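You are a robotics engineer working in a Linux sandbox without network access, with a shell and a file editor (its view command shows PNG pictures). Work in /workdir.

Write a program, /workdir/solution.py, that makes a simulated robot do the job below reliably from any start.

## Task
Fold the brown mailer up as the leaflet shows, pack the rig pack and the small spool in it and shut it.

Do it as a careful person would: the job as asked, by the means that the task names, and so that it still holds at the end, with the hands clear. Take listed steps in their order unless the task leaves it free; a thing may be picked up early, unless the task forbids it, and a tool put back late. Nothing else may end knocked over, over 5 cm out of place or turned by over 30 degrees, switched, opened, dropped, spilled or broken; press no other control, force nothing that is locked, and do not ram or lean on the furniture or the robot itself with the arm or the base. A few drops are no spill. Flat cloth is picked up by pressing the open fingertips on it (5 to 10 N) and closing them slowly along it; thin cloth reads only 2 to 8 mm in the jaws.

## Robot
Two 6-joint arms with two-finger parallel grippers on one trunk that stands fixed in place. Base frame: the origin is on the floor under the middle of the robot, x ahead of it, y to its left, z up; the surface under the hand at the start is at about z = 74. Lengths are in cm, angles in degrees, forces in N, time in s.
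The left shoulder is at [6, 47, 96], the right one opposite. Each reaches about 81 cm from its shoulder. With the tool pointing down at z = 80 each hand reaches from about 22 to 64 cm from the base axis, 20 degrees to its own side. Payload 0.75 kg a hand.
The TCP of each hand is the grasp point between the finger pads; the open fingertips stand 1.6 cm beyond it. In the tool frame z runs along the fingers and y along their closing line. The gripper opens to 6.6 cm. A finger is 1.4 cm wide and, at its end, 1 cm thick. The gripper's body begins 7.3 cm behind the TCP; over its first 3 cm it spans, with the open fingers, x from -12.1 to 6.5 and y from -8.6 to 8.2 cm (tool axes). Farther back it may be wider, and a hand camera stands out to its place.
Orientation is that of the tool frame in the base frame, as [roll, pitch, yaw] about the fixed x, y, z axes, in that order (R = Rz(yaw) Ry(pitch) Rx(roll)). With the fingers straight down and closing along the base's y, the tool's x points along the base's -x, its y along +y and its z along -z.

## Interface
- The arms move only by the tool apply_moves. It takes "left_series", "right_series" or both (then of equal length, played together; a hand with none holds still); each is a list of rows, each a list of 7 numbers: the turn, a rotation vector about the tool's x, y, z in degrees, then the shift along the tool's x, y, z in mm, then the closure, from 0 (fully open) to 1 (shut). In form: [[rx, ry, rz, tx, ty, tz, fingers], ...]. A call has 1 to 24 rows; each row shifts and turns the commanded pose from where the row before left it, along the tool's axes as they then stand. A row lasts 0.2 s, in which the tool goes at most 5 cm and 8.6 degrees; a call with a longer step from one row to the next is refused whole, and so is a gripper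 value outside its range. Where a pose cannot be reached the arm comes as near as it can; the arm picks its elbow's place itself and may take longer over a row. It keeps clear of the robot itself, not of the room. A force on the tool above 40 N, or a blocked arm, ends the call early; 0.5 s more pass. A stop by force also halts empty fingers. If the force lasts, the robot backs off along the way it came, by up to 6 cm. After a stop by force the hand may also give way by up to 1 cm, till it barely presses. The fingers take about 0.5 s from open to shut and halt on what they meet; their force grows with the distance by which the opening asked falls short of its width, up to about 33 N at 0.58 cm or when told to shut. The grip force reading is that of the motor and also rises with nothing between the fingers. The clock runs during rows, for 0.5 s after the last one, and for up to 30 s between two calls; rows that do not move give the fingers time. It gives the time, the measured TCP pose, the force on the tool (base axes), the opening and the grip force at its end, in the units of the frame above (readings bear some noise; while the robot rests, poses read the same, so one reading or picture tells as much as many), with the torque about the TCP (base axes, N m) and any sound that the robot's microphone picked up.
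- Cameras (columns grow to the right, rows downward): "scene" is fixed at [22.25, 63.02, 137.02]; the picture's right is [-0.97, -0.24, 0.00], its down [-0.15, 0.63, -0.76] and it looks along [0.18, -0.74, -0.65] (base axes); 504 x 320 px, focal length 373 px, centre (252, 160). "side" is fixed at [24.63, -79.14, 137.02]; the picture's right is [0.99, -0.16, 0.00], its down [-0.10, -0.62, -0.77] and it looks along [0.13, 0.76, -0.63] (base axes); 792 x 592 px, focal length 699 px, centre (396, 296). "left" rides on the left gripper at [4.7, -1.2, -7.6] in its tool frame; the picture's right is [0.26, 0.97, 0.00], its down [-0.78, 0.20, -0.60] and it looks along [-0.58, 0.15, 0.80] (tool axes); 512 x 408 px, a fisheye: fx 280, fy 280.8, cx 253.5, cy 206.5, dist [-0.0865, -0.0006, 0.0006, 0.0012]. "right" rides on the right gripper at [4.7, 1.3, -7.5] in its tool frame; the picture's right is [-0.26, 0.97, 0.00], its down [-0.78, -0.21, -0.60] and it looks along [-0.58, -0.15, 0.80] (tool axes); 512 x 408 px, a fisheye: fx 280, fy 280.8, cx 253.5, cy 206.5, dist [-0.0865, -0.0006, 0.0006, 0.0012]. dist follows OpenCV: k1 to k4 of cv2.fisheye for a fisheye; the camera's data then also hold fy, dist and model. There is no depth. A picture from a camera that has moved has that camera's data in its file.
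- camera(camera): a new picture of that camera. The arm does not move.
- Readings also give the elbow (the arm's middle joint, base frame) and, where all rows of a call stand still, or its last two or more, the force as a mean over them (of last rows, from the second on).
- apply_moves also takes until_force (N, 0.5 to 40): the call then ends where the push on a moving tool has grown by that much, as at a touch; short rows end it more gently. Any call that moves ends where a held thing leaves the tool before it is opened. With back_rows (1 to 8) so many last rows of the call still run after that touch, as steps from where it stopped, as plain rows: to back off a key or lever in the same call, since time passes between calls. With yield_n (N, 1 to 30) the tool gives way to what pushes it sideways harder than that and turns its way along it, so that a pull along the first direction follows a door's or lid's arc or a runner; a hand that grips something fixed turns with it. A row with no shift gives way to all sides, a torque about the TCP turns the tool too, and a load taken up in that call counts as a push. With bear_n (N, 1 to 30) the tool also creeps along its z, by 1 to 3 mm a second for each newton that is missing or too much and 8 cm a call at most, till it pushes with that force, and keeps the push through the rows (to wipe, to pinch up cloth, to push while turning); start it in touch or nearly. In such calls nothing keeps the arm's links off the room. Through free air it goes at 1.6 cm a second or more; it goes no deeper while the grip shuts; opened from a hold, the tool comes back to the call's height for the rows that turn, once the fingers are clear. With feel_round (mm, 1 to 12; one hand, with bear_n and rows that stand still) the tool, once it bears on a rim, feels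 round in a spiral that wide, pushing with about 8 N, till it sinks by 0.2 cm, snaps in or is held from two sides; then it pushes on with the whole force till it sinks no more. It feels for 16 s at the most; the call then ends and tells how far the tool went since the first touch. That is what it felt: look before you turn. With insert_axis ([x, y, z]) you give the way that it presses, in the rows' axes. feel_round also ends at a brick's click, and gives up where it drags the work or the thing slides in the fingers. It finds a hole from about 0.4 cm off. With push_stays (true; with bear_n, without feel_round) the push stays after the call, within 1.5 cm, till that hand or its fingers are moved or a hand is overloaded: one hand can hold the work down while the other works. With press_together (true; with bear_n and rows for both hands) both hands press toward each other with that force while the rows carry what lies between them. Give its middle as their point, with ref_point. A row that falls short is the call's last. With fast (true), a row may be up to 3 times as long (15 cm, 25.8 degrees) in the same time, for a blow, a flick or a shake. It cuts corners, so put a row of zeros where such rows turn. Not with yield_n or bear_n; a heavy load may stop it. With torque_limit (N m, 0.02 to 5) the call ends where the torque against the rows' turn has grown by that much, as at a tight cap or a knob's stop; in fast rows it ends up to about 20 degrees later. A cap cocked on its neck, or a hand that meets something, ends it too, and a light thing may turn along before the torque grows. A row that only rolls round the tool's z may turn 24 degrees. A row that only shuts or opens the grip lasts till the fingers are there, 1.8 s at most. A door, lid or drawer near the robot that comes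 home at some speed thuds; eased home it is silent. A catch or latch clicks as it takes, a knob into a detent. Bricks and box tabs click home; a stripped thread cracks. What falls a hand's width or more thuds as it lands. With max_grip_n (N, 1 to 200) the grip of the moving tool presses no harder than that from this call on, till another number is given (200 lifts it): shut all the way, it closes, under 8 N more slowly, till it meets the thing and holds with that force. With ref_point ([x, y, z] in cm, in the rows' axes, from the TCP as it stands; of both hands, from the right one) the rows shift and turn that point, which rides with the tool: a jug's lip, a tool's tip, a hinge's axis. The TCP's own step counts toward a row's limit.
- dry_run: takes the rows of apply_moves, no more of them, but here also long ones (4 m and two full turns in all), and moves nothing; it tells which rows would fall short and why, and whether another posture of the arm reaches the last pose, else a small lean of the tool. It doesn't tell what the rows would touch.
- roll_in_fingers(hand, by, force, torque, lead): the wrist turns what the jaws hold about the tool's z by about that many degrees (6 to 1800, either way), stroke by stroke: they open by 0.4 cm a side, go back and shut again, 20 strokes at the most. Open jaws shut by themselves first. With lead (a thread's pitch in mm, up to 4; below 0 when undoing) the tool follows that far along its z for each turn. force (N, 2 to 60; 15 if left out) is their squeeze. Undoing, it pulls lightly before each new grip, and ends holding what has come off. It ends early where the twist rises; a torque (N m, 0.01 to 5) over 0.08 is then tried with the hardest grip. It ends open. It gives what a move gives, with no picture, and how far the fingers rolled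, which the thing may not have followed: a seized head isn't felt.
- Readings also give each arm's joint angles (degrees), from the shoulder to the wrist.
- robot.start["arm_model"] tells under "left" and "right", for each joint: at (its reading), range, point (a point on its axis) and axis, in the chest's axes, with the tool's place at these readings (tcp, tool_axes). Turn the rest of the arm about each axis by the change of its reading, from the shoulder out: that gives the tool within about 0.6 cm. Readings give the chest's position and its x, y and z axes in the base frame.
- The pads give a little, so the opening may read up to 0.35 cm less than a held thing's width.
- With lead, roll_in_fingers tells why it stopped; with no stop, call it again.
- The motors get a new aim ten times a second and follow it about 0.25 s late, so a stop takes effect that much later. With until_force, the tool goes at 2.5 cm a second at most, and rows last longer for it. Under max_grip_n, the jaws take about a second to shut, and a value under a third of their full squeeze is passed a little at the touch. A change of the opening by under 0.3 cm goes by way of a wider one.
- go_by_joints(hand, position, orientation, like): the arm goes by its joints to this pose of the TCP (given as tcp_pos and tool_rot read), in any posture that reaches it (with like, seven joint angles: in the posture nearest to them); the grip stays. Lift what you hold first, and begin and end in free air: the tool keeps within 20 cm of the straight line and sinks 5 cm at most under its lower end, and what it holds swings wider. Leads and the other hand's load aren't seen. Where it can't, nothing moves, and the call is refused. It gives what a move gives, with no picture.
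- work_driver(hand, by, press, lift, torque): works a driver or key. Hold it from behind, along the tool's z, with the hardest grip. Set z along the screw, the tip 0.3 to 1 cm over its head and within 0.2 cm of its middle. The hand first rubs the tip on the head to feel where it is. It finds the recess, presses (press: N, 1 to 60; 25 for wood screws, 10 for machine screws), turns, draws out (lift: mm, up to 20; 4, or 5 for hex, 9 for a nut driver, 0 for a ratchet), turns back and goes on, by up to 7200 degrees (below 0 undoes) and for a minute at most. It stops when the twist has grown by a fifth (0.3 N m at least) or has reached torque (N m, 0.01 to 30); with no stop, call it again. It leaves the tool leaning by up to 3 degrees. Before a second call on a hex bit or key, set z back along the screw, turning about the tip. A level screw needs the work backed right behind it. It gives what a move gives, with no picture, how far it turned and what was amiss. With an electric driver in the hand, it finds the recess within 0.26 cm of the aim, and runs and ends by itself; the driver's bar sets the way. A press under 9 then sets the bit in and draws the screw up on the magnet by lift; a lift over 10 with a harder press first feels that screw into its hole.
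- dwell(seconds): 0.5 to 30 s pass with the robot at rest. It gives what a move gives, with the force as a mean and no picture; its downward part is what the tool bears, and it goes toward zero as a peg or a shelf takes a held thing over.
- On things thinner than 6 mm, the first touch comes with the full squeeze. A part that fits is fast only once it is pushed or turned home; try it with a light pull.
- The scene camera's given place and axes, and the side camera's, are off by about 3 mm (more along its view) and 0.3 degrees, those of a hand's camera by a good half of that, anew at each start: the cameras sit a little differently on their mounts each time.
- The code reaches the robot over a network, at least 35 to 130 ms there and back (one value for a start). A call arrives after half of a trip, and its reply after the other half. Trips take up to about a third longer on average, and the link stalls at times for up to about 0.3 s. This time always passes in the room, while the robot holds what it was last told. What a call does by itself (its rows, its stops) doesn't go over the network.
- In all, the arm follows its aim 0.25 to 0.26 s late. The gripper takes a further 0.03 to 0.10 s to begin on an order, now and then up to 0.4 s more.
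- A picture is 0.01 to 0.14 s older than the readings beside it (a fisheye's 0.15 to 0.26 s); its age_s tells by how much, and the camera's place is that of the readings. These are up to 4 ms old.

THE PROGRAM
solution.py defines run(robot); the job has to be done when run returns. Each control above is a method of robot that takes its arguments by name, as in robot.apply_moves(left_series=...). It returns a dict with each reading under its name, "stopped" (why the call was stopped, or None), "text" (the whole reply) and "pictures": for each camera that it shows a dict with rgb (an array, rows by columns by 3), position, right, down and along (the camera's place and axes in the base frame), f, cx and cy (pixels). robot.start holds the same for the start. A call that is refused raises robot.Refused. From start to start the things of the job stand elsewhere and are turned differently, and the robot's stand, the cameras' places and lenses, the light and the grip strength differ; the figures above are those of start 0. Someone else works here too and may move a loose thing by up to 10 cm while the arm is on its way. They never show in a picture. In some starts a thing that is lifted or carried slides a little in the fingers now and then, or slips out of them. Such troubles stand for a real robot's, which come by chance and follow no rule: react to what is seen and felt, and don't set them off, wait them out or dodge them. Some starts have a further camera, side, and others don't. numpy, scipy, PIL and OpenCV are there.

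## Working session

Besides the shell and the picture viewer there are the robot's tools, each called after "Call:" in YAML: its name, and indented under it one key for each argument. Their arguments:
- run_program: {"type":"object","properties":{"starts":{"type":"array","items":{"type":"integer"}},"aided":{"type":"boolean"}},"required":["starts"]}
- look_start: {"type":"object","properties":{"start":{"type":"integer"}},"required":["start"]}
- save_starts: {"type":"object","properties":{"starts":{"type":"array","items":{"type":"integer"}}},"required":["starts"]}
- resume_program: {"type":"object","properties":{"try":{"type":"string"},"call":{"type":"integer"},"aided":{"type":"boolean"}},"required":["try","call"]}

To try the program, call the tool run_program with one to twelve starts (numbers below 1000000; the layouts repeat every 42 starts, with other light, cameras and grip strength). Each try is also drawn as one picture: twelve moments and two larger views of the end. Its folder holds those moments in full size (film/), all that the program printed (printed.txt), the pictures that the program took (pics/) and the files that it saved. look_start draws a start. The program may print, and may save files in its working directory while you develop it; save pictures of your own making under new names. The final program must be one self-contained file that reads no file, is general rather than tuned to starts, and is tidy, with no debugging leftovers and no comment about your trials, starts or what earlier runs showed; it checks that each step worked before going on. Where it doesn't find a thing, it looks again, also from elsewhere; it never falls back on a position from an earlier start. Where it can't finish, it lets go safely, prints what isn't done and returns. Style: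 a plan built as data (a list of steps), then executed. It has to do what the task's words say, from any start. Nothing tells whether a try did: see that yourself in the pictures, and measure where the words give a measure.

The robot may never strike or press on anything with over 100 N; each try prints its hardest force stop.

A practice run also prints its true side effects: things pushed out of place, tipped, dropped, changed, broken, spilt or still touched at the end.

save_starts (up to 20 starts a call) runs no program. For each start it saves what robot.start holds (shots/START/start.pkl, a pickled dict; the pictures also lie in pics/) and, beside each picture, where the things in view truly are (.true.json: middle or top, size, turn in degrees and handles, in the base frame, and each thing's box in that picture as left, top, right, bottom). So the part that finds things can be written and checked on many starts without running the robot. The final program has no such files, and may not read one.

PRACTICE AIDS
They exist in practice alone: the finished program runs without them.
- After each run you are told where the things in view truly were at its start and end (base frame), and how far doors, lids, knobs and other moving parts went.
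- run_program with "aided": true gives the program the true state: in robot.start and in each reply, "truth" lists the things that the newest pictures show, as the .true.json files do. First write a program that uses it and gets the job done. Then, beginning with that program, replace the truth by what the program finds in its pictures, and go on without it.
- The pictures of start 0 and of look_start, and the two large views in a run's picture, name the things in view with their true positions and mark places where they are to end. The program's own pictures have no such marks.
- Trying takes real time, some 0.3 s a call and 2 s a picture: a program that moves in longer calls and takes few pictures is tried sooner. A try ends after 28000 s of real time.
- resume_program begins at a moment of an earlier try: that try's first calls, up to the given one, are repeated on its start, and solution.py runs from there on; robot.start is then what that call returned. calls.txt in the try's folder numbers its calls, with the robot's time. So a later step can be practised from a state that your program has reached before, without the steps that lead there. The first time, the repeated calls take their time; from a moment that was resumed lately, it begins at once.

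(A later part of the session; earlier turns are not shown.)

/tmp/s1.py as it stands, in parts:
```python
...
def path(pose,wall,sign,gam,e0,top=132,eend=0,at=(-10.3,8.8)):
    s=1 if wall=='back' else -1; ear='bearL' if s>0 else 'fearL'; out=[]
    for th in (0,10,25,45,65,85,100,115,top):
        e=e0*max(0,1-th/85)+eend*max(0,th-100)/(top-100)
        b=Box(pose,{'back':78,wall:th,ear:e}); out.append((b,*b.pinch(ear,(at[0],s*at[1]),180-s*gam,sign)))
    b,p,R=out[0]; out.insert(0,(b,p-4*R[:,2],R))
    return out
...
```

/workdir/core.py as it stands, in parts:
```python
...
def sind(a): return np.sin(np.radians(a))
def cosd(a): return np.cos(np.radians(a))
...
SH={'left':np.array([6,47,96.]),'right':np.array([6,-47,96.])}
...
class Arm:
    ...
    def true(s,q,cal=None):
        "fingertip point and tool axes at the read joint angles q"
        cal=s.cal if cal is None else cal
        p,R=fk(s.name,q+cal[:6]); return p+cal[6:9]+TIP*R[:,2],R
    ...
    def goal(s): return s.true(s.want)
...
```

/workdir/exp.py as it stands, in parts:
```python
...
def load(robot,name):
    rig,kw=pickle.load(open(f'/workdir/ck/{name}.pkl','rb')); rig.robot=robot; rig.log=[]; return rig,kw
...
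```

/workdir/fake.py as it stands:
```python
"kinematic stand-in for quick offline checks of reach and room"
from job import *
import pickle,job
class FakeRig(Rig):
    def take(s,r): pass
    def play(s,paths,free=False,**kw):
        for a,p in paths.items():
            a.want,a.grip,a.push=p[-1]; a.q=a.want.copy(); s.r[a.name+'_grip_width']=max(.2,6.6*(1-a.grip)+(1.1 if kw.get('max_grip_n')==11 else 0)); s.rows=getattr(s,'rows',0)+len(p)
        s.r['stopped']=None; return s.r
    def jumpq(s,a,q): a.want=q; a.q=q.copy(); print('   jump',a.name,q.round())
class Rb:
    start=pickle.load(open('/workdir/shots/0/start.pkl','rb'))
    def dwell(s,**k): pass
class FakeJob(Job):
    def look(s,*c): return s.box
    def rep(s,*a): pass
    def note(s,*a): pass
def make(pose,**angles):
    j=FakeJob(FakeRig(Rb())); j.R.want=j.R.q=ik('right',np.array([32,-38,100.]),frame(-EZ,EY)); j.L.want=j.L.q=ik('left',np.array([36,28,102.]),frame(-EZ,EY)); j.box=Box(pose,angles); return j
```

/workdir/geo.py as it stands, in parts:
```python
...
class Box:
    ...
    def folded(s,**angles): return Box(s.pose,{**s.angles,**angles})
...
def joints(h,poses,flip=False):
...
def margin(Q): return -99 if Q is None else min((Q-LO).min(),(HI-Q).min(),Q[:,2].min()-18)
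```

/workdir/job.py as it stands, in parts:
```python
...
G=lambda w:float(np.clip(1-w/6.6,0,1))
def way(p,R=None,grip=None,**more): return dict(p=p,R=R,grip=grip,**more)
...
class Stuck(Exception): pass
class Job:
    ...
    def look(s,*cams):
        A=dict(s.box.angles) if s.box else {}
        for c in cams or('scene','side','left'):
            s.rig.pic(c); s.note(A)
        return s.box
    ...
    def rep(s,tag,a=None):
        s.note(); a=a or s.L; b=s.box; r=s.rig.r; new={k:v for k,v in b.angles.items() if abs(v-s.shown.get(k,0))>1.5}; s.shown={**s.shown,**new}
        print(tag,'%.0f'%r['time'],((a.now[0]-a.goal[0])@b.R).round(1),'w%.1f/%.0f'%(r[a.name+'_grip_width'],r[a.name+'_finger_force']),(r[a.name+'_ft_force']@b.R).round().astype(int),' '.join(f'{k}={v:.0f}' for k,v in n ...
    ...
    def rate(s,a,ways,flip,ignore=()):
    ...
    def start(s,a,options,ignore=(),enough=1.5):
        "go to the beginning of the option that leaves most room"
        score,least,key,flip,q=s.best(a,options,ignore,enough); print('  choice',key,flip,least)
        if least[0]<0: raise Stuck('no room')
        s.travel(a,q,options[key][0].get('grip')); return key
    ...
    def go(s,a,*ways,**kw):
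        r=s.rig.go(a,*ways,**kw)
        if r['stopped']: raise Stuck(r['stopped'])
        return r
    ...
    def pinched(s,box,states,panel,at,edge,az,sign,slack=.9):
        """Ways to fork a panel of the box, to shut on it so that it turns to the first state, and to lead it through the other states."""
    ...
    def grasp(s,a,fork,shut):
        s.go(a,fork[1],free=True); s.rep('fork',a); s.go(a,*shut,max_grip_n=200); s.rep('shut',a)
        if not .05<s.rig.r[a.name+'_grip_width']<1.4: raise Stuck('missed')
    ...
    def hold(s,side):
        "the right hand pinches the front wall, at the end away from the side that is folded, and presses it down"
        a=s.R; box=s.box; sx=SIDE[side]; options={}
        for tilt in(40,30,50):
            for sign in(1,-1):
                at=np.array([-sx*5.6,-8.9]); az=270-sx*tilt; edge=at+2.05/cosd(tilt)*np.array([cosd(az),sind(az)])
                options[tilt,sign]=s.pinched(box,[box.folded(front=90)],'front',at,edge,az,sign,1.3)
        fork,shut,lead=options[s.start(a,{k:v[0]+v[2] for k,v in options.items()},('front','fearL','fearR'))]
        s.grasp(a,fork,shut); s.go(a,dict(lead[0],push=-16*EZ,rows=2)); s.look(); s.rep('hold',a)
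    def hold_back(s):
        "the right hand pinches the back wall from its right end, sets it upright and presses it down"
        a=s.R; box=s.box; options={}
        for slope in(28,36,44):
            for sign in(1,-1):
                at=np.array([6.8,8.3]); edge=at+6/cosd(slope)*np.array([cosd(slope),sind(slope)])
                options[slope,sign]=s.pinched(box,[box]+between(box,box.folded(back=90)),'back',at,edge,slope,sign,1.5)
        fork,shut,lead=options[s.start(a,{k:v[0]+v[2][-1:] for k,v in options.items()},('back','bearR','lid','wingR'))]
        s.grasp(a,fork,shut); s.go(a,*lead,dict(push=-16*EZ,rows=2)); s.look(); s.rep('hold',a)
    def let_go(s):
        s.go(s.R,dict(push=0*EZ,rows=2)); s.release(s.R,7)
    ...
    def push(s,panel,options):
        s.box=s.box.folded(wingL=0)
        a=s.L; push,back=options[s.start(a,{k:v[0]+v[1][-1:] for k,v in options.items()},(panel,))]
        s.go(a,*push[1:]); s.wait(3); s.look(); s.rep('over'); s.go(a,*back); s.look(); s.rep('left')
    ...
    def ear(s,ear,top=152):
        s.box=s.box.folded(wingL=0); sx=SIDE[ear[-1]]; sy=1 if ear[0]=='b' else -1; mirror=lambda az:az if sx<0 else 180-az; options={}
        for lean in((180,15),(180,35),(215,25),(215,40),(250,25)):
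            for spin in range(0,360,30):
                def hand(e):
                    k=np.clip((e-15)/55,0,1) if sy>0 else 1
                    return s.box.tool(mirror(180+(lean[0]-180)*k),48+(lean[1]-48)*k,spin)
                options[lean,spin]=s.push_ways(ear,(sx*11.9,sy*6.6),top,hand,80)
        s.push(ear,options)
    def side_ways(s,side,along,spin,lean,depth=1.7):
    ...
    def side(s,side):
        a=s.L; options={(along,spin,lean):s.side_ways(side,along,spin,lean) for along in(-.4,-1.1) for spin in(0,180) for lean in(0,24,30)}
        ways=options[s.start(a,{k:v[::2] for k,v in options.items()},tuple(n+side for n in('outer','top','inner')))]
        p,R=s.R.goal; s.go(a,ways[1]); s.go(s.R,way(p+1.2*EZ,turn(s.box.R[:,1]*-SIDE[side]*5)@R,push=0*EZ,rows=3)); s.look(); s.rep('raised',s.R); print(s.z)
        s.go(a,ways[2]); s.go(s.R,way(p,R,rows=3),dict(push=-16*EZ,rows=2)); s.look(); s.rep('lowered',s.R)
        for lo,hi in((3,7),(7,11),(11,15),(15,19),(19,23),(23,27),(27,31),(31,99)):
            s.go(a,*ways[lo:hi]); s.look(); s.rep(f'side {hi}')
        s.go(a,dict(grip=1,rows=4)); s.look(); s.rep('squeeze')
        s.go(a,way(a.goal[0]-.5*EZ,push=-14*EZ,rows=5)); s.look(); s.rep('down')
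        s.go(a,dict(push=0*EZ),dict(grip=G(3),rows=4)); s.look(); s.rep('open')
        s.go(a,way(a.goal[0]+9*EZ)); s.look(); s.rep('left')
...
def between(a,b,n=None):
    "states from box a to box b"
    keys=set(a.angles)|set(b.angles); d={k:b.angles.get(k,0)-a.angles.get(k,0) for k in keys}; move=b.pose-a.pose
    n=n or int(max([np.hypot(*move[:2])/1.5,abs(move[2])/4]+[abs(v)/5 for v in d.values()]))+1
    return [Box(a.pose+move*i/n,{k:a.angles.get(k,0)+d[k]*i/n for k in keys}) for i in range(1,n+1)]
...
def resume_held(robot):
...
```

Call:
resume_program:
  try: "051_start0"
  call: 154
  aided: true

```text
start 0: the program ran to its end; ended at 231 s after 8 calls; force stops 0; side effects: none; picture: runs/053_start0/film.png
truly, at the start (base frame, cm): brown mailer middle [35.6, 3.3, 74.1], turned -72.0 degrees; rig pack middle [41.0, -31.7, 75.7], turned -92.0 degrees; brown mailer inside top [36.0, 3.5, 74.3], turned -72.0 degrees; small spool middle [31.7, -31.4, 75.7], turned -92.0 degrees; brown mailer back wall middle [43.3, 5.8, 74.1], turned to -0.0 degrees (shut 90.0, open 0.0); brown mailer front wall middle [28.0, 0.9, 74.1], turned to 0.0 degrees (shut 90.0, open 0.0); brown mailer left outer wall middle [32.1, 14.5, 74.1], turned to -0.0 degrees (shut 90.0, open 0.0); blue beaded hook middle [41.2, -47.6, 75.6], turned -96.0 degrees; brown mailer left back ear middle [39.9, 16.0, 74.1], turned to 0.0 degrees (shut 90.0, open 0.0); brown mailer left front ear middle [24.8, 11.2, 74.1], turned to -0.0 degrees (shut 90.0, open 0.0); red beaded hook middle [50.9, -46.2, 75.6], turned -76.0 degrees; brown mailer left wall top middle [31.1, 17.6, 74.1], turned to -0.0 degrees (shut 90.0, open 0.0); yellow beaded hook middle [32.7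, -45.8, 75.6], turned -82.0 degrees; brown mailer right outer wall middle [39.2, -7.9, 74.1], turned to -0.0 degrees (shut 90.0, open 0.0); order board middle [36.5, -31.6, 74.4], turned -92.0 degrees; brown mailer right back ear middle [46.4, -4.5, 74.1], turned to 0.0 degrees (shut 90.0, open 0.0)
truly, at the end (base frame, cm): brown mailer middle [38.2, 13.9, 74.2], turned -84.0 degrees; rig pack middle [41.0, -31.7, 75.7], turned -92.0 degrees; brown mailer inside top [38.6, 13.9, 74.3], turned -84.0 degrees; small spool middle [31.7, -31.4, 75.7], turned -92.0 degrees; brown mailer left back ear middle [42.9, 25.2, 76.8], turned to -0.7 degrees (shut 90.0, open 0.0); brown mailer left lid wing middle [44.1, 24.2, 84.9], turned to 23.2 degrees (shut 90.0, open 0.0); brown mailer left inner wall middle [36.3, 31.9, 74.3], turned to -0.0 degrees (shut 90.0, open 0.0); brown mailer left wall top middle [36.7, 28.8, 74.2], turned to 0.4 degrees (shut 90.0, open 0.0); brown mailer left outer wall middle [37.0, 25.6, 74.2], turned to 0.5 degrees (shut 90.0, open 0.0); brown mailer left front ear middle [31.2, 24.0, 76.8], turned to -1.2 degrees (shut 90.0, open 0.0); brown mailer back wall middle [44.1, 14.5, 77.0], turned to 76.0 degrees (shut 90.0, open 0.0); brown mailer lid middle [45.9, 14.7, 84.6], turned to 0.7 degrees (shut 90.0, open 0.0); brown mailer tuck flap middle [47.6, 14.9, 92.0], turned to 0.3 degrees (shut 90.0, open 0.0); brown mailer front wall middle [32.4, 13.3, 76.9], turned to 74.8 degrees (shut 90.0, open 0.0); brown mailer right lid wing middle [46.9, 4.9, 84.7], turned to 0.5 degrees (shut 90.0, open 0.0); brown mailer right back ear middle [45.2, 3.8, 76.8], turned to -1.3 degrees (shut 90.0, open 0.0)
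truly, parts that move: brown mailer back wall turns from 90 (shut) to 0 (open) degrees: -0 at the start, -0 to 136.4 on the way, 76 at the end; brown mailer front wall turns from 90 (shut) to 0 (open) degrees: 0 at the start, 0 to 137.1 on the way, 74.8 at the end; brown mailer left outer wall turns from 90 (shut) to 0 (open) degrees: -0 at the start, -0.1 to 2.4 on the way, 0.5 at the end; brown mailer left back ear turns from 90 (shut) to 0 (open) degrees: 0 at the start, -15.1 to 56.7 on the way, -0.7 at the end; brown mailer left front ear turns from 90 (shut) to 0 (open) degrees: -0 at the start, -3.2 to -0 on the way, -1.2 at the end; brown mailer left wall top turns from 90 (shut) to 0 (open) degrees: -0 at the start, -0 to 0.4 on the way, 0.4 at the end; brown mailer right outer wall turns from 90 (shut) to 0 (open) degrees: -0 at the start, -0 to 0.7 on the way, 0.5 at the end; brown mailer right back ear turns from 90 (shut) to 0 (open) degrees: 0 at the start, -2.7 to 0.8 on the way, -1.3 at the end
  choice (28, -1) False (np.float64(-0.3), 'joints')
STUCK no room
```

```bash
cd /workdir; cat > /tmp/t.py <<'E'
import sys; sys.path.insert(0,'/workdir')
from fake import *
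import exp
old,_=pickle.load(open('/workdir/ck/s1.pkl','rb'))
for pose in ((38.2,13.9,-84),(37,14,-90),(37,20,-90),(37,25,-90),(37,14,-100),(40,20,-90)):
  j=make(pose,front=76,back=76,wingL=0); j.foot=66; j.z=0
  for h in SH: j.rig.arms[h].cal=old.arms[h].cal
  s=j; box=s.box
  for slope in(20,28,36,44,55):
    row=[]
    for sign in(1,-1):
        at=np.array([6.8,8.3]); edge=at+6/cosd(slope)*np.array([cosd(slope),sind(slope)])
        v=s.pinched(box,[box]+between(box,box.folded(back=90)),'back',at,edge,slope,sign,1.5)
        for f in (0,1):
            r=j.rate(j.R,v[0]+v[2][-1:],f,('back','bearR','lid','wingR')); row.append((float(r[0][0]),r[0][1],None if r[1] is None else r[1].round()))
    print(pose,slope,max(row,key=lambda r:r[0]))
print(old.arms['right'].cal)
E
python /tmp/t.py
```

```text
(38.2, 13.9, -84) 20 (-0.5, 'joints', array([  32.,   60.,   69.,   85.,   63., -106.]))
(38.2, 13.9, -84) 28 (-0.3, 'joints', array([ 33.,  57.,  65.,  73.,  62., -95.]))
(38.2, 13.9, -84) 36 (-0.5, 'joints', array([ 34.,  56.,  59.,  60.,  63., -82.]))
(38.2, 13.9, -84) 44 (-1.3, 'joints', array([ 36.,  57.,  49.,  48.,  68., -69.]))
(38.2, 13.9, -84) 55 (-9.0, 'reach', None)
(37, 14, -90) 20 (-0.1, 'table', array([  35.,   53.,   85.,   96.,   58., -117.]))
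(37, 14, -90) 28 (1.2, 'joints', array([  35.,   50.,   81.,   82.,   54., -104.]))
(37, 14, -90) 36 (1.2, 'tuck', array([ 36.,  48.,  76.,  67.,  53., -88.]))
(37, 14, -90) 44 (1.0, 'joints', array([ 37.,  47.,  69.,  53.,  57., 107.]))
(37, 14, -90) 55 (-0.1, 'joints', array([ 39.,  50.,  52.,  35.,  70., -54.]))
(37, 20, -90) 20 (-0.8, 'joints', array([  40.,   58.,   73.,   95.,   53., -109.]))
(37, 20, -90) 28 (-0.7, 'joints', array([ 41.,  56.,  69.,  80.,  51., -94.]))
(37, 20, -90) 36 (-1.2, 'joints', array([ 41.,  55.,  62.,  63.,  52., -77.]))
(37, 20, -90) 44 (-9.0, 'reach', None)
(37, 20, -90) 55 (-9.0, 'reach', None)
(37, 25, -90) 20 (-9.0, 'reach', None)
(37, 25, -90) 28 (-9.0, 'reach', None)
(37, 25, -90) 36 (-9.0, 'reach', None)
(37, 25, -90) 44 (-9.0, 'reach', None)
(37, 25, -90) 55 (-9.0, 'reach', None)
(37, 14, -100) 20 (-0.1, 'table', array([  38.,   47.,  100.,  115.,   53., -131.]))
(37, 14, -100) 28 (1.4, 'table', array([  38.,   43.,   98.,  101.,   45., -116.]))
(37, 14, -100) 36 (1.2, 'tuck', array([ 39.,  40.,  93.,  81.,  42., -97.]))
(37, 14, -100) 44 (1.8, 'table', array([ 40.,  38.,  86.,  61.,  43., 105.]))
(37, 14, -100) 55 (0.6, 'tuck', array([ 41.,  39.,  72.,  37.,  55., 129.]))
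(40, 20, -90) 20 (-2.2, 'joints', array([  38.,   62.,   63.,   90.,   54., -102.]))
(40, 20, -90) 28 (-2.6, 'joints', array([ 39.,  60.,  59.,  75.,  53., -88.]))
(40, 20, -90) 36 (-9.0, 'reach', None)
(40, 20, -90) 44 (-9.0, 'reach', None)
(40, 20, -90) 55 (-9.0, 'reach', None)
[-0.54 -0.17  0.44  2.55 -1.48 -3.85 -0.07 -0.58  0.05  0.06  0.02 -0.07]
```

```bash
cd /workdir; python - <<'E'
s=open('job.py').read()
s=s.replace("at=np.array([6.8,8.3])","at=np.array([7.2,8.6])").replace("if least[0]<0: raise Stuck('no room')","if least[0]<-.35: raise Stuck('no room')").replace("for slope in(28,36,44):","for slope in(26,30,36,44):")
open('job.py','w').write(s)
E
```

```text
(no output)
```

Call:
resume_program:
  try: "051_start0"
  call: 154
  aided: true

```text
start 0: the program ran to its end; ended at 362 s after 107 calls; force stops 0; side effects: post box back is still touched; post box lid is still touched; post box right dust is still touched; post box left dust is still touched; post box right inner is still touched; picture: runs/054_start0/film.png
truly, at the start (base frame, cm): brown mailer middle [35.6, 3.3, 74.1], turned -72.0 degrees; rig pack middle [41.0, -31.7, 75.7], turned -92.0 degrees; brown mailer inside top [36.0, 3.5, 74.3], turned -72.0 degrees; small spool middle [31.7, -31.4, 75.7], turned -92.0 degrees; brown mailer back wall middle [43.3, 5.8, 74.1], turned to -0.0 degrees (shut 90.0, open 0.0); brown mailer front wall middle [28.0, 0.9, 74.1], turned to 0.0 degrees (shut 90.0, open 0.0); brown mailer left outer wall middle [32.1, 14.5, 74.1], turned to -0.0 degrees (shut 90.0, open 0.0); blue beaded hook middle [41.2, -47.6, 75.6], turned -96.0 degrees; brown mailer left back ear middle [39.9, 16.0, 74.1], turned to 0.0 degrees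 (shut 90.0, open 0.0); brown mailer left front ear middle [24.8, 11.2, 74.1], turned to -0.0 degrees (shut 90.0, open 0.0); red beaded hook middle [50.9, -46.2, 75.6], turned -76.0 degrees; brown mailer left wall top middle [31.1, 17.6, 74.1], turned to -0.0 degrees (shut 90.0, open 0.0); yellow beaded hook middle [32.7, -45.8, 75.6], turned -82.0 degrees; brown mailer right outer wall middle [39.2, -7.9, 74.1], turned to -0.0 degrees (shut 90.0, open 0.0); order board middle [36.5, -31.6, 74.4], turned -92.0 degrees; brown mailer right back ear middle [46.4, -4.5, 74.1], turned to 0.0 degrees (shut 90.0, open 0.0)
truly, at the end (base frame, cm): brown mailer middle [39.2, 13.4, 74.2], turned -85.0 degrees; rig pack middle [41.0, -31.7, 75.7], turned -92.0 degrees; brown mailer inside top [39.6, 13.4, 74.3], turned -85.0 degrees; small spool middle [31.7, -31.4, 75.7], turned -92.0 degrees; brown mailer left lid wing middle [41.5, 22.2, 84.9], turned to 66.3 degrees (shut 90.0, open 0.0); brown mailer right back ear middle [45.1, 3.1, 76.9], turned to 1.3 degrees (shut 90.0, open 0.0); brown mailer right lid wing middle [45.0, 4.0, 85.0], turned to -0.1 degrees (shut 90.0, open 0.0); brown mailer back wall middle [44.3, 13.8, 77.1], turned to 90.4 degrees (shut 90.0, open 0.0); brown mailer lid middle [44.2, 13.8, 84.9], turned to 0.7 degrees (shut 90.0, open 0.0); brown mailer right outer wall middle [40.2, 1.7, 74.2], turned to 0.1 degrees (shut 90.0, open 0.0); brown mailer left front ear middle [34.8, 21.4, 77.4], turned to 92.7 degrees (shut 90.0, open 0.0); brown mailer right wall top middle [40.4, -1.6, 74.2], turned to -0.0 degrees (shut 90.0, open 0.0); brown mailer left back ear middle [42.8, 24.4, 76.9], turned to 15.7 degrees (shut 90.0, open 0.0); brown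 mailer tuck flap middle [44.1, 13.8, 92.5], turned to -1.2 degrees (shut 90.0, open 0.0); brown mailer right front ear middle [33.8, 2.2, 76.7], turned to -12.9 degrees (shut 90.0, open 0.0); brown mailer left outer wall middle [38.2, 25.1, 74.2], turned to 0.2 degrees (shut 90.0, open 0.0)
truly, parts that move: brown mailer back wall turns from 90 (shut) to 0 (open) degrees: -0 at the start, -0 to 93.8 on the way, 90.4 at the end; brown mailer front wall turns from 90 (shut) to 0 (open) degrees: 0 at the start, 0 to 150.2 on the way, 76 at the end; brown mailer left outer wall turns from 90 (shut) to 0 (open) degrees: -0 at the start, -0 to 3.2 on the way, 0.2 at the end; brown mailer left back ear turns from 90 (shut) to 0 (open) degrees: 0 at the start, -0.7 to 53.3 on the way, 15.7 at the end; brown mailer left front ear turns from 90 (shut) to 0 (open) degrees: -0 at the start, -32.2 to 160.1 on the way, 92.7 at the end; brown mailer left wall top turns from 90 (shut) to 0 (open) degrees: -0 at the start, -0 to 38.7 on the way, 26.8 at the end; brown mailer right outer wall turns from 90 (shut) to 0 (open) degrees: -0 at the start, -0.2 to 0.4 on the way, 0.1 at the end; brown mailer right back ear turns from 90 (shut) to 0 (open) degrees: 0 at the start, -1.8 to 1.4 on the way, 1.3 at the end
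  choice (26, -1) False (np.float64(-0.2), 'joints')
fork 239 [0.9 1.8 2.3] w3.3/0 [ 7 -2  9]  [ 38.2  13.9 -84. ] 
shut 246 [0.2 1.5 2.4] w0.3/4 [11  0 17] back=72 lid=2 wingR=4 [ 38.4  14.4 -83. ] 
hold 248 [-0.4  0.6  2.4] w0.3/4 [ 4 -2 34] back=86 [ 38.1  14.8 -82. ] 
  choice (-3, (270, 10), 30) False (1.6, 'robot')
  tight travel -0.30000000000000004
over 269 [-0.2  0.2  0.6] w0.0/26 [-5 -5 18] fearL=-32 back=94 lid=-0 front=150 wingR=-4 fearR=-32 [ 39.4  15.4 -88. ] 
left 272 [ 0.1  0.1 -0.1] w0.0/26 [-1 -1 -2] fearL=-13 front=87 fearR=-13 [ 39.4  15.4 -88. ] 
  choice ((215, 40), 210) False (0.1, 'wingL')
over 300 [-1.9  1.2 -0.2] w0.0/26 [-28  -7  14] bearL=53 wingL=85 wingR=1 bearR=1 [ 39.4  13.1 -83. ] 
left 303 [0.2 0.  0. ] w0.0/26 [ 2  1 -2] bearL=16 wingL=47 back=91 lid=2 wingR=3 [ 38.6  12.9 -81. ] 
  choice ((180, 35), 210) False (0.8, 'wingL')
over 324 [-0.   0.3 -0. ] w0.0/26 [-3 -1  1] wingL=117 fearL=160 back=89 front=76 wingR=0 [ 39.2  13.2 -85. ] 
left 327 [0.  0.2 0.1] w0.0/25 [ 1  1 -2] wingL=66 fearL=93 [ 39.2  13.2 -85. ] 
CALL 48
  choice (-0.4, 180, 24) False (0.1, 'tuck')
raised 333 [0.6 1.6 2.6] w0.2/33 [14 -6 28] back=86 front=75 [ 39.9  13.3 -87. ] TILT 6
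76.4
lowered 336 [-0.2  0.8  2.4] w0.2/33 [ 2  0 31] innerL=12 topL=13 outerL=3 back=90 [ 39.3  13.5 -86. ] 
side 7 338 [-0.   0.1  0.1] w0.0/26 [-1  0 -4] topL=39 [ 39.1  13.4 -85. ] 
side 11 341 [0.  0.1 0. ] w0.0/26 [ 1  2 -1] innerL=-0 topL=27 outerL=0 [ 39.   13.3 -84. ] 
side 15 343 [-0.   0.2  0. ] w2.5/0 [-3 -2  2] wingL=102 [ 39.   13.3 -85. ] 
side 19 345 [ 0.1 -0.  -0. ] w5.5/0 [-2 -1  1] wingL=66 [ 39.   13.3 -85. ] 
side 23 347 [0.1 0.1 0. ] w5.2/0 [-4 -2  2]  [ 39.   13.3 -85. ] 
side 27 349 [-0.4  0.7  0.5] w4.0/0 [-13  -4   8] lid=-0 [ 39.2  13.4 -86. ] 
side 31 351 [ 0.  -0.   0.1] w2.5/0 [-4 -3  2] back=88 [ 39.1  13.6 -87. ] 
side 99 353 [ 0.2 -0.1 -0. ] w1.4/0 [1 0 2]  [ 39.1  13.6 -87. ] 
squeeze 355 [-0.1 -0.1 -0.1] w0.2/33 [-3 -3  0] fearL=95 [ 39.2  13.5 -86. ] 
down 357 [-0.1 -0.1  0.4] w0.2/33 [-8 -5 16] back=90 lid=-2 [ 39.2  13.4 -86. ] 
open 360 [ 0.1  0.  -0. ] w3.0/0 [-3 -4  1] fearL=93 lid=-0 [ 39.3  13.5 -87. ] 
left 361 [0.1 0.  0. ] w3.0/0 [ 0  0 -2]  [ 39.2  13.4 -85. ]
```

```bash
cd /workdir
cat tools/common.py | head -30; python - <<'E'
import json,glob,numpy as np
for s in range(42):
    T={}
    for f in glob.glob(f'/workdir/shots/{s}/pics/*.true.json'):
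        d=json.load(open(f))
        for t in (d if isinstance(d,list) else d.get('things',d.get('truth',[]))): T[t['name']]=t
    m=T['brown mailer']; o=[(n,t) for n,t in T.items() if not n.startswith('brown') and 'goal' not in n]
    b=T.get('order board')
    print(s,np.round(m['centre'][:2]),m['yaw'],'| board',b and (np.round(b['centre'][:2]),b['yaw'],b['size'][:2]),[(n[:6],*np.round(t['centre'][:2]).astype(int).tolist()) for n,t in o if 'hook' not in n and n!='order board'])
E
```

```text
import json,glob,pickle,numpy as np,cv2
def load(s):
    d=pickle.load(open(f'/workdir/shots/{s}/start.pkl','rb'))
    T={}
    for f in glob.glob(f'/workdir/shots/{s}/pics/*.true.json'):
        for t in json.load(open(f))['things']: T[t['name']]=t
    return d,T
def project(c,P):
    R=np.array([c['right'],c['down'],c['along']]); q=(np.asarray(P)-np.array(c['position']))@R.T
    if c.get('model')=='fisheye':
        r=np.hypot(q[...,0],q[...,1])+1e-9; th=np.arctan2(r,q[...,2]); k=c['dist']; t2=th*th
        d=th*(1+t2*(k[0]+t2*(k[1]+t2*(k[2]+t2*k[3]))))/r
        return np.stack([c['cx']+c['f']*d*q[...,0],c['cy']+c['fy']*d*q[...,1]],-1)
    return np.stack([c['cx']+c['f']*q[...,0]/q[...,2],c['cy']+c['f']*q[...,1]/q[...,2]],-1)
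def loadpic(path):
    c=json.load(open(path[:-4]+'.json')); c['rgb']=cv2.imread(path)[...,::-1].copy()
    for k in ('position','right','down','along'): c[k]=np.array(c[k])
    return c
0 [36.  3.] -72.0 | board (array([ 36., -32.]), -92.0, [10.0, 20.0]) [('rig pa', 41, -32), ('small ', 32, -31)]
1 [32. 15.] -107.0 | board None [('rig pa', 55, -22), ('small ', 46, -18)]
2 [32.  2.] -85.0 | board None [('rig pa', 48, -17), ('small ', 46, -26)]
3 [42.  9.] -62.0 | board (array([ 50., -29.]), 10.0, [10.0, 20.0]) [('rig pa', 49, -25), ('small ', 50, -34)]
4 [31.  7.] -57.0 | board None [('rig pa', 48, -28), ('small ', 57, -31)]
5 [37. 17.] -69.0 | board (array([ 40., -12.]), -111.0, [10.0, 20.0]) [('rig pa', 44, -14), ('small ', 36, -11)]
6 [34. 13.] -96.0 | board (array([ 37., -19.]), 54.0, [10.0, 20.0]) [('rig pa', 34, -16), ('small ', 41, -22)]
7 [33. 13.] -73.0 | board (array([ 34., -21.]), -104.0, [10.0, 20.0]) [('rig pa', 38, -22), ('small ', 29, -20)]
8 [38.  9.] -60.0 | board (array([ 42., -27.]), -103.0, [10.0, 20.0]) [('rig pa', 47, -28), ('small ', 38, -26)]
9 [42. 17.] -67.0 | board (array([ 46., -19.]), 179.0, [10.0, 20.0]) [('rig pa', 46, -24), ('small ', 46, -14)]
10 [37. 19.] -121.0 | board (array([ 43., -20.]), 80.0, [10.0, 20.0]) [('rig pa', 39, -19), ('small ', 48, -20)]
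11 [41. 16.] -96.0 | board (array([ 42., -15.]), -85.0, [10.0, 20.0]) [('rig pa', 47, -14), ('small ', 38, -15)]
12 [33. 20.] -101.0 | board (array([ 42., -13.]), -74.0, [10.0, 20.0]) [('rig pa', 46, -11), ('small ', 38, -14)]
13 [37. 14.] -76.0 | board (array([ 39., -16.]), -98.0, [10.0, 20.0]) [('rig pa', 44, -16), ('small ', 35, -15)]
14 [33. 14.] -66.0 | board (array([ 36., -18.]), -38.0, [10.0, 20.0]) [('rig pa', 39, -14), ('small ', 33, -22)]
15 [40. 14.] -63.0 | board None [('rig pa', 42, -15), ('small ', 48, -22)]
16 [37. 28.] -79.0 | board None [('rig pa', 59, -6), ('small ', 54, 2)]
17 [30. 13.] -91.0 | board None [('rig pa', 51, -19), ('small ', 42, -21)]
18 [34. 11.] -73.0 | board None [('rig pa', 55, -24), ('small ', 47, -21)]
19 [36.  8.] -125.0 | board None [('rig pa', 54, -23), ('small ', 59, -31)]
20 [34. 10.] -86.0 | board (array([ 48., -27.]), 32.0, [10.0, 20.0]) [('rig pa', 46, -24), ('small ', 51, -32)]
21 [34. 16.] -98.0 | board None [('rig pa', 48, -12), ('small ', 56, -7), ('blue l', 42, -57), ('yellow', 35, -55), ('rig ke', 41, -83), ('red le', 51, -56)]
22 [31.  6.] -117.0 | board (array([ 46., -26.]), -121.0, [10.0, 20.0]) [('rig pa', 50, -28), ('small ', 42, -24)]
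23 [31. 26.] -81.0 | board (array([48., -9.]), 110.0, [10.0, 20.0]) [('rig pa', 44, -10), ('small ', 53, -7)]
24 [36. 11.] -68.0 | board None [('rig pa', 50, -20), ('small ', 43, -27)]
25 [37. 12.] -85.0 | board (array([ 35., -20.]), -5.0, [10.0, 20.0]) [('rig pa', 35, -15), ('small ', 35, -24)]
26 [33. 15.] -103.0 | board None [('rig pa', 45, -23), ('small ', 44, -14)]
27 [29. 12.] -13.0 | board None [('rig pa', 56, -13), ('small ', 50, -7), ('mailer', 64, 28)]
28 [32.  8.] -98.0 | board (array([ 34., -30.]), -103.0, [10.0, 20.0]) [('rig pa', 38, -31), ('small ', 29, -29)]
29 [35. 15.] -102.0 | board None [('rig pa', 46, -11), ('small ', 47, -20)]
30 [40. 15.] -85.0 | board (array([ 44., -18.]), 158.0, [10.0, 20.0]) [('rig pa', 42, -22), ('small ', 46, -13)]
31 [36. 12.] -82.0 | board (array([ 38., -25.]), -89.0, [10.0, 20.0]) [('rig pa', 43, -25), ('small ', 34, -25)]
32 [37. 13.] -60.0 | board (array([ 46., -26.]), -99.0, [10.0, 20.0]) [('rig pa', 50, -26), ('small ', 41, -25)]
33 [34. 25.] -123.0 | board (array([37., -9.]), 17.0, [10.0, 20.0]) [('rig pa', 36, -4), ('small ', 39, -13)]
34 [38. 18.] -81.0 | board None [('rig pa', 51, -17), ('small ', 42, -19)]
35 [34. 15.] -101.0 | board (array([ 40., -21.]), 102.0, [10.0, 20.0]) [('rig pa', 35, -22), ('small ', 44, -20)]
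36 [31. 28.] -85.0 | board (array([46., -9.]), -161.0, [10.0, 20.0]) [('rig pa', 47, -13), ('small ', 44, -4)]
37 [41. 21.] -84.0 | board None [('rig pa', 51, -18), ('small ', 56, -10)]
38 [38. 10.] -84.0 | board None [('rig pa', 46, -27), ('small ', 53, -20)]
39 [33. 21.] -61.0 | board None [('rig pa', 41, -15), ('small ', 50, -18)]
40 [35. 20.] -65.0 | board (array([ 40., -11.]), 74.0, [10.0, 20.0]) [('rig pa', 35, -10), ('small ', 44, -12)]
41 [40. 26.] -67.0 | board None [('rig pa', 47, -12), ('small ', 42, -5), ('rig ke', 41, -73), ('blue l', 42, -47), ('yellow', 35, -45), ('red le', 51, -46), ('blue r', 42, -38), ('rig pa', 42, -38)]
```

```bash
cd /workdir; cat > /tmp/m.py <<'E'
import sys; sys.path.insert(0,'/workdir')
from fake import *
def jm(a,ways):
    best=-99
    for flip in (0,1):
        Q=joints(a.name,[(w['p'],w['R']) for w in ways if w.get('p') is not None and w.get('R') is not None],flip)
        if Q is not None: best=max(best,min(margin(Q),abs(Q[:,4]).min()-10))
    return best
def holdfront(j):
    box=j.box.folded(front=70); out=-99
    for slope in (28,40,52):
      for sign in (1,-1):
        at=np.array([7.,-8.6]); edge=at+min(6.2/cosd(slope),2.3/sind(slope))*np.array([cosd(slope),-sind(slope)])
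        v=j.pinched(box,[box,box.folded(front=90)],'front',at,edge,-slope,sign,1.5)
        if v[2][-1]['R'][2,0]>0 and slope<50: continue
        out=max(out,jm(j.R,v[0]+v[2]))
    return out
def holdback(j,x=7.2):
    box=j.box.folded(back=70); out=-99
    for slope in (24,32,42):
      for sign in (1,-1):
        at=np.array([x,8.6]); edge=at+(13.2-x)/cosd(slope)*np.array([cosd(slope),sind(slope)])
        v=j.pinched(box,[box,box.folded(back=90)],'back',at,edge,slope,sign,1.5)
        if v[2][-1]['R'][2,0]>0: continue
        out=max(out,jm(j.R,v[0]+v[2]))
    return out
def side(j,leans=(10,18,26)):
    return max(jm(j.L,j.side_ways('L',-.6,180,lean)[::3]) for lean in leans)
def side0(j,leans=(0,10,20)):
    return max(jm(j.L,j.side_ways('L',-.6,0,lean)[::3]) for lean in leans)
j=make((37,14,-90))
print('cells: holdfront/holdback/holdear/side180/side0')
for x in (33,37,41):
  print('x',x,'   y:',(10,15,20,25))
  for yaw in (-70,-80,-90,-100,-110,-120):
    row=[]
    for y in (10,15,20,25):
        j.box=Box((x,y,yaw),{}); row.append('%3d/%3d/%3d/%3d/%3d'%tuple(max(v,-9) for v in (holdfront(j),holdback(j),holdback(j,11),side(j),side0(j))))
    print('%4d'%yaw,' | '.join(row))
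E
python /tmp/m.py
```

```text
cells: holdfront/holdback/holdear/side180/side0
x 33    y: (10, 15, 20, 25)
 -70  24/ -2/  1/  3/ 12 |  20/ -9/ -9/  7/ 13 |  15/ -9/ -9/ 10/ 14 |   6/ -9/ -9/  7/ 12
 -80  26/  9/ 12/ 12/ 12 |  22/  2/  6/ 12/ 11 |  17/ -8/  0/ 10/ 10 |  10/ -9/ -9/  8/  7
 -90  28/ 17/ 21/ 16/  9 |  24/ 11/ 16/ 13/  8 |  18/  4/ 10/ 11/  6 |  10/ -5/  2/  9/  3
-100  28/ 22/ 25/ 18/  5 |  21/ 17/ 21/ 15/  4 |  14/ 11/ 16/ 13/  2 |  11/  4/ 10/  9/  0
-110  26/ 23/ 26/ 20/  2 |  19/ 20/ 23/ 17/  0 |  11/ 16/ 20/ 13/  0 |   5/ 10/ 15/ 10/ -3
-120  25/ 26/ 28/ 21/  0 |  19/ 22/ 25/ 17/ -2 |  13/ 18/ 22/ 14/ -4 |   5/ 12/ 17/ 11/ -1
x 37    y: (10, 15, 20, 25)
 -70  23/ -9/ -9/  7/ 14 |  17/ -9/ -9/ 10/ 13 |  10/ -9/ -9/ 12/ 12 |  -1/ -9/ -9/  9/ 10
 -80  23/  2/  6/ 15/ 11 |  19/ -6/  0/ 15/ 10 |  13/ -9/ -9/ 12/  8 |   6/ -9/ -9/ 11/  6
 -90  26/ 12/ 16/ 19/  7 |  22/  6/ 10/ 16/  6 |  16/ -1/  4/ 14/  4 |  10/ -9/ -4/ 13/  2
-100  27/ 18/ 22/ 21/  4 |  20/ 14/ 18/ 18/  3 |  13/  7/ 13/ 16/  1 |   8/  0/  6/ 13/  0
-110  24/ 21/ 24/ 24/  1 |  17/ 17/ 21/ 20/  0 |  11/ 12/ 17/ 16/ -2 |   3/  6/ 12/ 14/ -4
-120  23/ 24/ 26/ 22/ -1 |  16/ 20/ 24/ 21/ -3 |  10/ 16/ 20/ 18/ -4 |   4/  8/ 15/ 15/  1
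x 41    y: (10, 15, 20, 25)
 -70  18/ -9/ -9/ 10/ 13 |  13/ -9/ -9/ 13/ 12 |   3/ -9/ -9/ 14/ 10 |  -9/ -9/ -9/ 12/  8
 -80  20/ -7/ -2/ 19/  9 |  15/ -9/ -9/ 18/  8 |  11/ -9/ -9/ 15/  7 |   0/ -9/ -9/ 14/  5
 -90  23/  6/ 10/ 22/  6 |  19/  0/  4/ 19/  5 |  13/ -9/ -3/ 17/  3 |   6/ -9/ -9/ 16/  1
-100  25/ 14/ 18/ 25/  3 |  19/  8/ 13/ 22/  2 |  11/  1/  8/ 19/  0 |   2/ -9/  0/ 16/ -1
-110  22/ 18/ 21/ 25/  0 |  15/ 14/ 18/ 24/ -1 |  13/  8/ 14/ 20/ -2 |   3/  1/  8/ 18/ -4
-120  20/ 21/ 24/ 16/ -2 |  13/ 17/ 21/ 17/ -4 |   7/ 12/ 17/ 17/ -2 |   0/  5/ 11/ 16/  3
```

```bash
cd /workdir
python - <<'E'
s=open('job.py').read()
s=s.replace("if least[0]<-.35: raise Stuck('no room')","if least[0]<0: raise Stuck('no room')").replace("s.box=s.box.folded(wingL=0); ","").replace("        s.box=s.box.folded(wingL=0)\n","")
a=s.index("        for lo,hi in((3,7)"); b=s.index("SIDE={")
s=s[:a]+'''        for lo,hi in((3,19),(19,27),(27,99)):
            s.go(a,*ways[lo:hi]); s.look(); s.rep(f'side {hi}')
        s.go(a,dict(grip=1,rows=6),max_grip_n=14); s.look(); s.rep('squeeze')
        s.go(a,way(a.goal[0],push=-6*EZ,rows=3)); s.look(); s.rep('down')
        s.let_go(); s.look(); s.rep('free'); s.hold(side); s.rep('L')
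        s.go(a,dict(grip=1,rows=4),max_grip_n=200); s.look(); s.rep('squeeze')
        s.go(a,way(a.goal[0]-.7*EZ,push=-16*EZ,rows=5)); s.look(); s.rep('down')
        s.go(a,dict(push=0*EZ),dict(grip=G(3),rows=4)); s.look(); s.rep('open')
        s.go(a,way(a.goal[0]+9*EZ)); s.look(); s.rep('left')
'''+s[b:]
s=s.replace("options[tilt,sign]=s.pinched(box,[box.folded(front=90)],'front',at,edge,az,sign,1.3)","options[tilt,sign]=s.pinched(box,[box]+between(box,box.folded(front=92)),'front',at,edge,az,sign,1.3)")
s=s.replace("s.grasp(a,fork,shut); s.go(a,dict(lead[0],push=-16*EZ,rows=2)); s.look(); s.rep('hold',a)","s.grasp(a,fork,shut); s.go(a,*lead,dict(push=-10*EZ,rows=2)); s.look(); s.rep('hold',a)")
s=s.replace("{k:v[0]+v[2] for k,v in options.items()},('front','fearL','fearR'))","{k:v[0]+v[2][-1:] for k,v in options.items()},('front','fearL','fearR'))")
open('job.py','w').write(s)
E
cat > solution.py <<'E'
import sys; sys.path.insert(0,'/workdir')
from job import *
def run(robot):
    j=resume_held(robot); j.foot=66
    try:
        j.side('L')
    except Stuck as e: print('STUCK',e); j.look()
E
cat > /tmp/t.py <<'E'
import sys; sys.path.insert(0,'/workdir')
from fake import *
j=make((37.5,13.7,-86),front=68,back=76,fearL=81,bearL=91,wingL=18); j.foot=66; j.z=0
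j.hold_back(); j.box=j.box.folded(back=90); j.side('L')
E
python /tmp/t.py
```

```text
  choice (36, 1) False (np.float64(0.9), 'joints')
  choice (-0.4, 180, 24) False (0.1, 'lid')
0
  choice (50, -1) True (np.float64(1.4), 'joints')
  tight travel -1.357386384065756
   jump right [  38.   41.   81.   74.   44. -109.]
   jump right [ 59.  28. 110. -43. -21.   3.]
   jump right [ 59.  34. 110. -43. -21.   3.]
```

Call:
resume_program:
  try: "051_start0"
  call: 184
  aided: true

```text
start 0: the program ran to its end; ended at 338 s after 69 calls; force stops 0; side effects: post box front is still touched; post box right front ear is still touched; picture: runs/055_start0/film.png
truly, at the start (base frame, cm): brown mailer middle [35.6, 3.3, 74.1], turned -72.0 degrees; rig pack middle [41.0, -31.7, 75.7], turned -92.0 degrees; brown mailer inside top [36.0, 3.5, 74.3], turned -72.0 degrees; small spool middle [31.7, -31.4, 75.7], turned -92.0 degrees; brown mailer back wall middle [43.3, 5.8, 74.1], turned to -0.0 degrees (shut 90.0, open 0.0); brown mailer front wall middle [28.0, 0.9, 74.1], turned to 0.0 degrees (shut 90.0, open 0.0); brown mailer left outer wall middle [32.1, 14.5, 74.1], turned to -0.0 degrees (shut 90.0, open 0.0); blue beaded hook middle [41.2, -47.6, 75.6], turned -96.0 degrees; brown mailer left back ear middle [39.9, 16.0, 74.1], turned to 0.0 degrees (shut 90.0, open 0.0); brown mailer left front ear middle [24.8, 11.2, 74.1], turned to -0.0 degrees (shut 90.0, open 0.0); red beaded hook middle [50.9, -46.2, 75.6], turned -76.0 degrees; brown mailer left wall top middle [31.1, 17.6, 74.1], turned to -0.0 degrees (shut 90.0, open 0.0); yellow beaded hook middle [32.7, -45.8, 75.6], turned -82.0 degrees; brown mailer right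 outer wall middle [39.2, -7.9, 74.1], turned to -0.0 degrees (shut 90.0, open 0.0); order board middle [36.5, -31.6, 74.4], turned -92.0 degrees; brown mailer right back ear middle [46.4, -4.5, 74.1], turned to 0.0 degrees (shut 90.0, open 0.0)
truly, at the end (base frame, cm): brown mailer middle [38.1, 13.5, 74.2], turned -86.0 degrees; rig pack middle [41.0, -31.7, 75.7], turned -92.0 degrees; brown mailer inside top [38.5, 13.5, 74.4], turned -86.0 degrees; small spool middle [31.7, -31.4, 75.7], turned -92.0 degrees; brown mailer right front ear middle [33.7, 2.4, 76.9], turned to -1.3 degrees (shut 90.0, open 0.0); brown mailer left inner wall middle [37.4, 23.3, 80.6], turned to 72.3 degrees (shut 90.0, open 0.0); brown mailer front wall middle [33.0, 13.1, 77.1], turned to 90.7 degrees (shut 90.0, open 0.0); brown mailer left wall top middle [37.2, 25.9, 79.3], turned to 34.0 degrees (shut 90.0, open 0.0); brown mailer left lid wing middle [43.5, 21.6, 85.3], turned to 87.2 degrees (shut 90.0, open 0.0); brown mailer right outer wall middle [38.9, 1.8, 74.2], turned to 1.0 degrees (shut 90.0, open 0.0); brown mailer left front ear middle [34.6, 21.9, 77.1], turned to 86.9 degrees (shut 90.0, open 0.0); brown mailer left outer wall middle [37.3, 24.1, 76.7], turned to 51.6 degrees (shut 90.0, open 0.0); brown mailer left back ear middle [41.1, 22.3, 77.6], turned to 86.6 degrees (shut 90.0, open 0.0); brown mailer right wall top middle [39.2, -1.4, 74.2], turned to 1.0 degrees (shut 90.0, open 0.0); brown mailer right back ear middle [44.7, 3.2, 76.8], turned to 1.0 degrees (shut 90.0, open 0.0); brown mailer back wall middle [44.0, 13.9, 77.1], turned to 74.8 degrees (shut 90.0, open 0.0)
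truly, parts that move: brown mailer back wall turns from 90 (shut) to 0 (open) degrees: -0 at the start, -0 to 90.2 on the way, 74.8 at the end; brown mailer front wall turns from 90 (shut) to 0 (open) degrees: 0 at the start, 0 to 90.7 on the way, 90.7 at the end; brown mailer left outer wall turns from 90 (shut) to 0 (open) degrees: -0 at the start, -0 to 90.5 on the way, 51.6 at the end; brown mailer left back ear turns from 90 (shut) to 0 (open) degrees: 0 at the start, 0 to 90.8 on the way, 86.6 at the end; brown mailer left front ear turns from 90 (shut) to 0 (open) degrees: -0 at the start, -0 to 97.6 on the way, 86.9 at the end; brown mailer left wall top turns from 90 (shut) to 0 (open) degrees: -0 at the start, -0 to 68.2 on the way, 34 at the end; brown mailer right outer wall turns from 90 (shut) to 0 (open) degrees: -0 at the start, -0 to 2.5 on the way, 1 at the end; brown mailer right back ear turns from 90 (shut) to 0 (open) degrees: 0 at the start, -0.1 to 1.1 on the way, 1 at the end
resumed 287 [-0.3 -0.6 -1.2] w0.0/26 [ 0  0 -2] wingL=18 back=90 fearL=83 bearL=89 [ 37.7  13.8 -86. ] 
  choice (-1.1, 180, 24) False (0.1, 'tuck')
raised 294 [-0.   0.1 -0.2] w0.2/33 [-3  3 -3] outerR=2 back=86 front=67 [ 37.6  14.2 -86. ] TILT 6
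75.5
lowered 297 [ 0.  0. -0.] w0.2/33 [-2  2 14] outerR=1 back=90 topL=6 innerL=5 outerL=10 [ 37.7  13.8 -86. ] 
side 19 302 [-0.1  0.2  0.1] w5.5/0 [-5 -1  4] wingL=160 fearL=98 topL=68 innerL=18 outerL=90 bearL=91 [ 37.7  13.6 -86. ] 
side 27 304 [0.4 0.2 0.3] w4.0/1 [-1 -1  3] wingL=88 fearL=91 topL=66 innerL=65 outerL=88 [ 37.7  13.6 -86. ] 
side 99 307 [0.4 0.4 0.8] w1.7/17 [-3 -4 20] topL=54 innerL=110 [ 37.7  13.6 -86. ] 
squeeze 310 [0.4 0.4 0.7] w1.6/12 [-1 -4 18] innerL=113 [ 37.7  13.6 -86. ] 
down 312 [0.3 0.4 0.7] w1.6/12 [-1  1 12]  [ 37.7  13.6 -86. ] 
free 316 [0.3 0.4 0.7] w1.6/12 [-2  1 12]  [ 37.7  13.6 -86. ] 
  choice (50, -1) True (np.float64(1.0), 'joints')
  tight travel -1.4
fork 325 [-0.1 -0.2  0.1] w2.8/0 [ 2 -2  2] back=81 [ 37.7  13.6 -86. ] 
shut 326 [-0.1 -0.1  0. ] w0.3/33 [ 4 -3  4]  [ 37.7  13.6 -86. ] 
hold 329 [ 0.2 -0.1 -0.1] w1.1/33 [ 3 -3  5]  [ 38.8  14.1 -80. ] TILT 1
L 329 [0.1 0.6 0.7] w1.7/13 [ 0  4 12]  [ 38.8  14.1 -80. ] TILT 1
squeeze 331 [-0.1  0.6  0.6] w1.0/30 [-3  3 11] innerL=123 outerL=90 [ 38.8  14.1 -80. ] TILT 1
down 333 [-0.   0.6  1.2] w1.0/30 [-8 -6 30]  [ 38.9  14.1 -80. ] 
open 335 [ 0.3 -0.   0.3] w3.1/2 [2 1 8] back=78 topL=41 innerL=118 [ 38.7  14.2 -78. ] 
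left 337 [ 0.3 -0.1 -0.1] w3.0/0 [ 0  0 -2] back=75 fearL=87 topL=34 innerL=72 outerL=52 bearL=87 front=91 [ 38.1  13.5 -86. ] TILT 1
```

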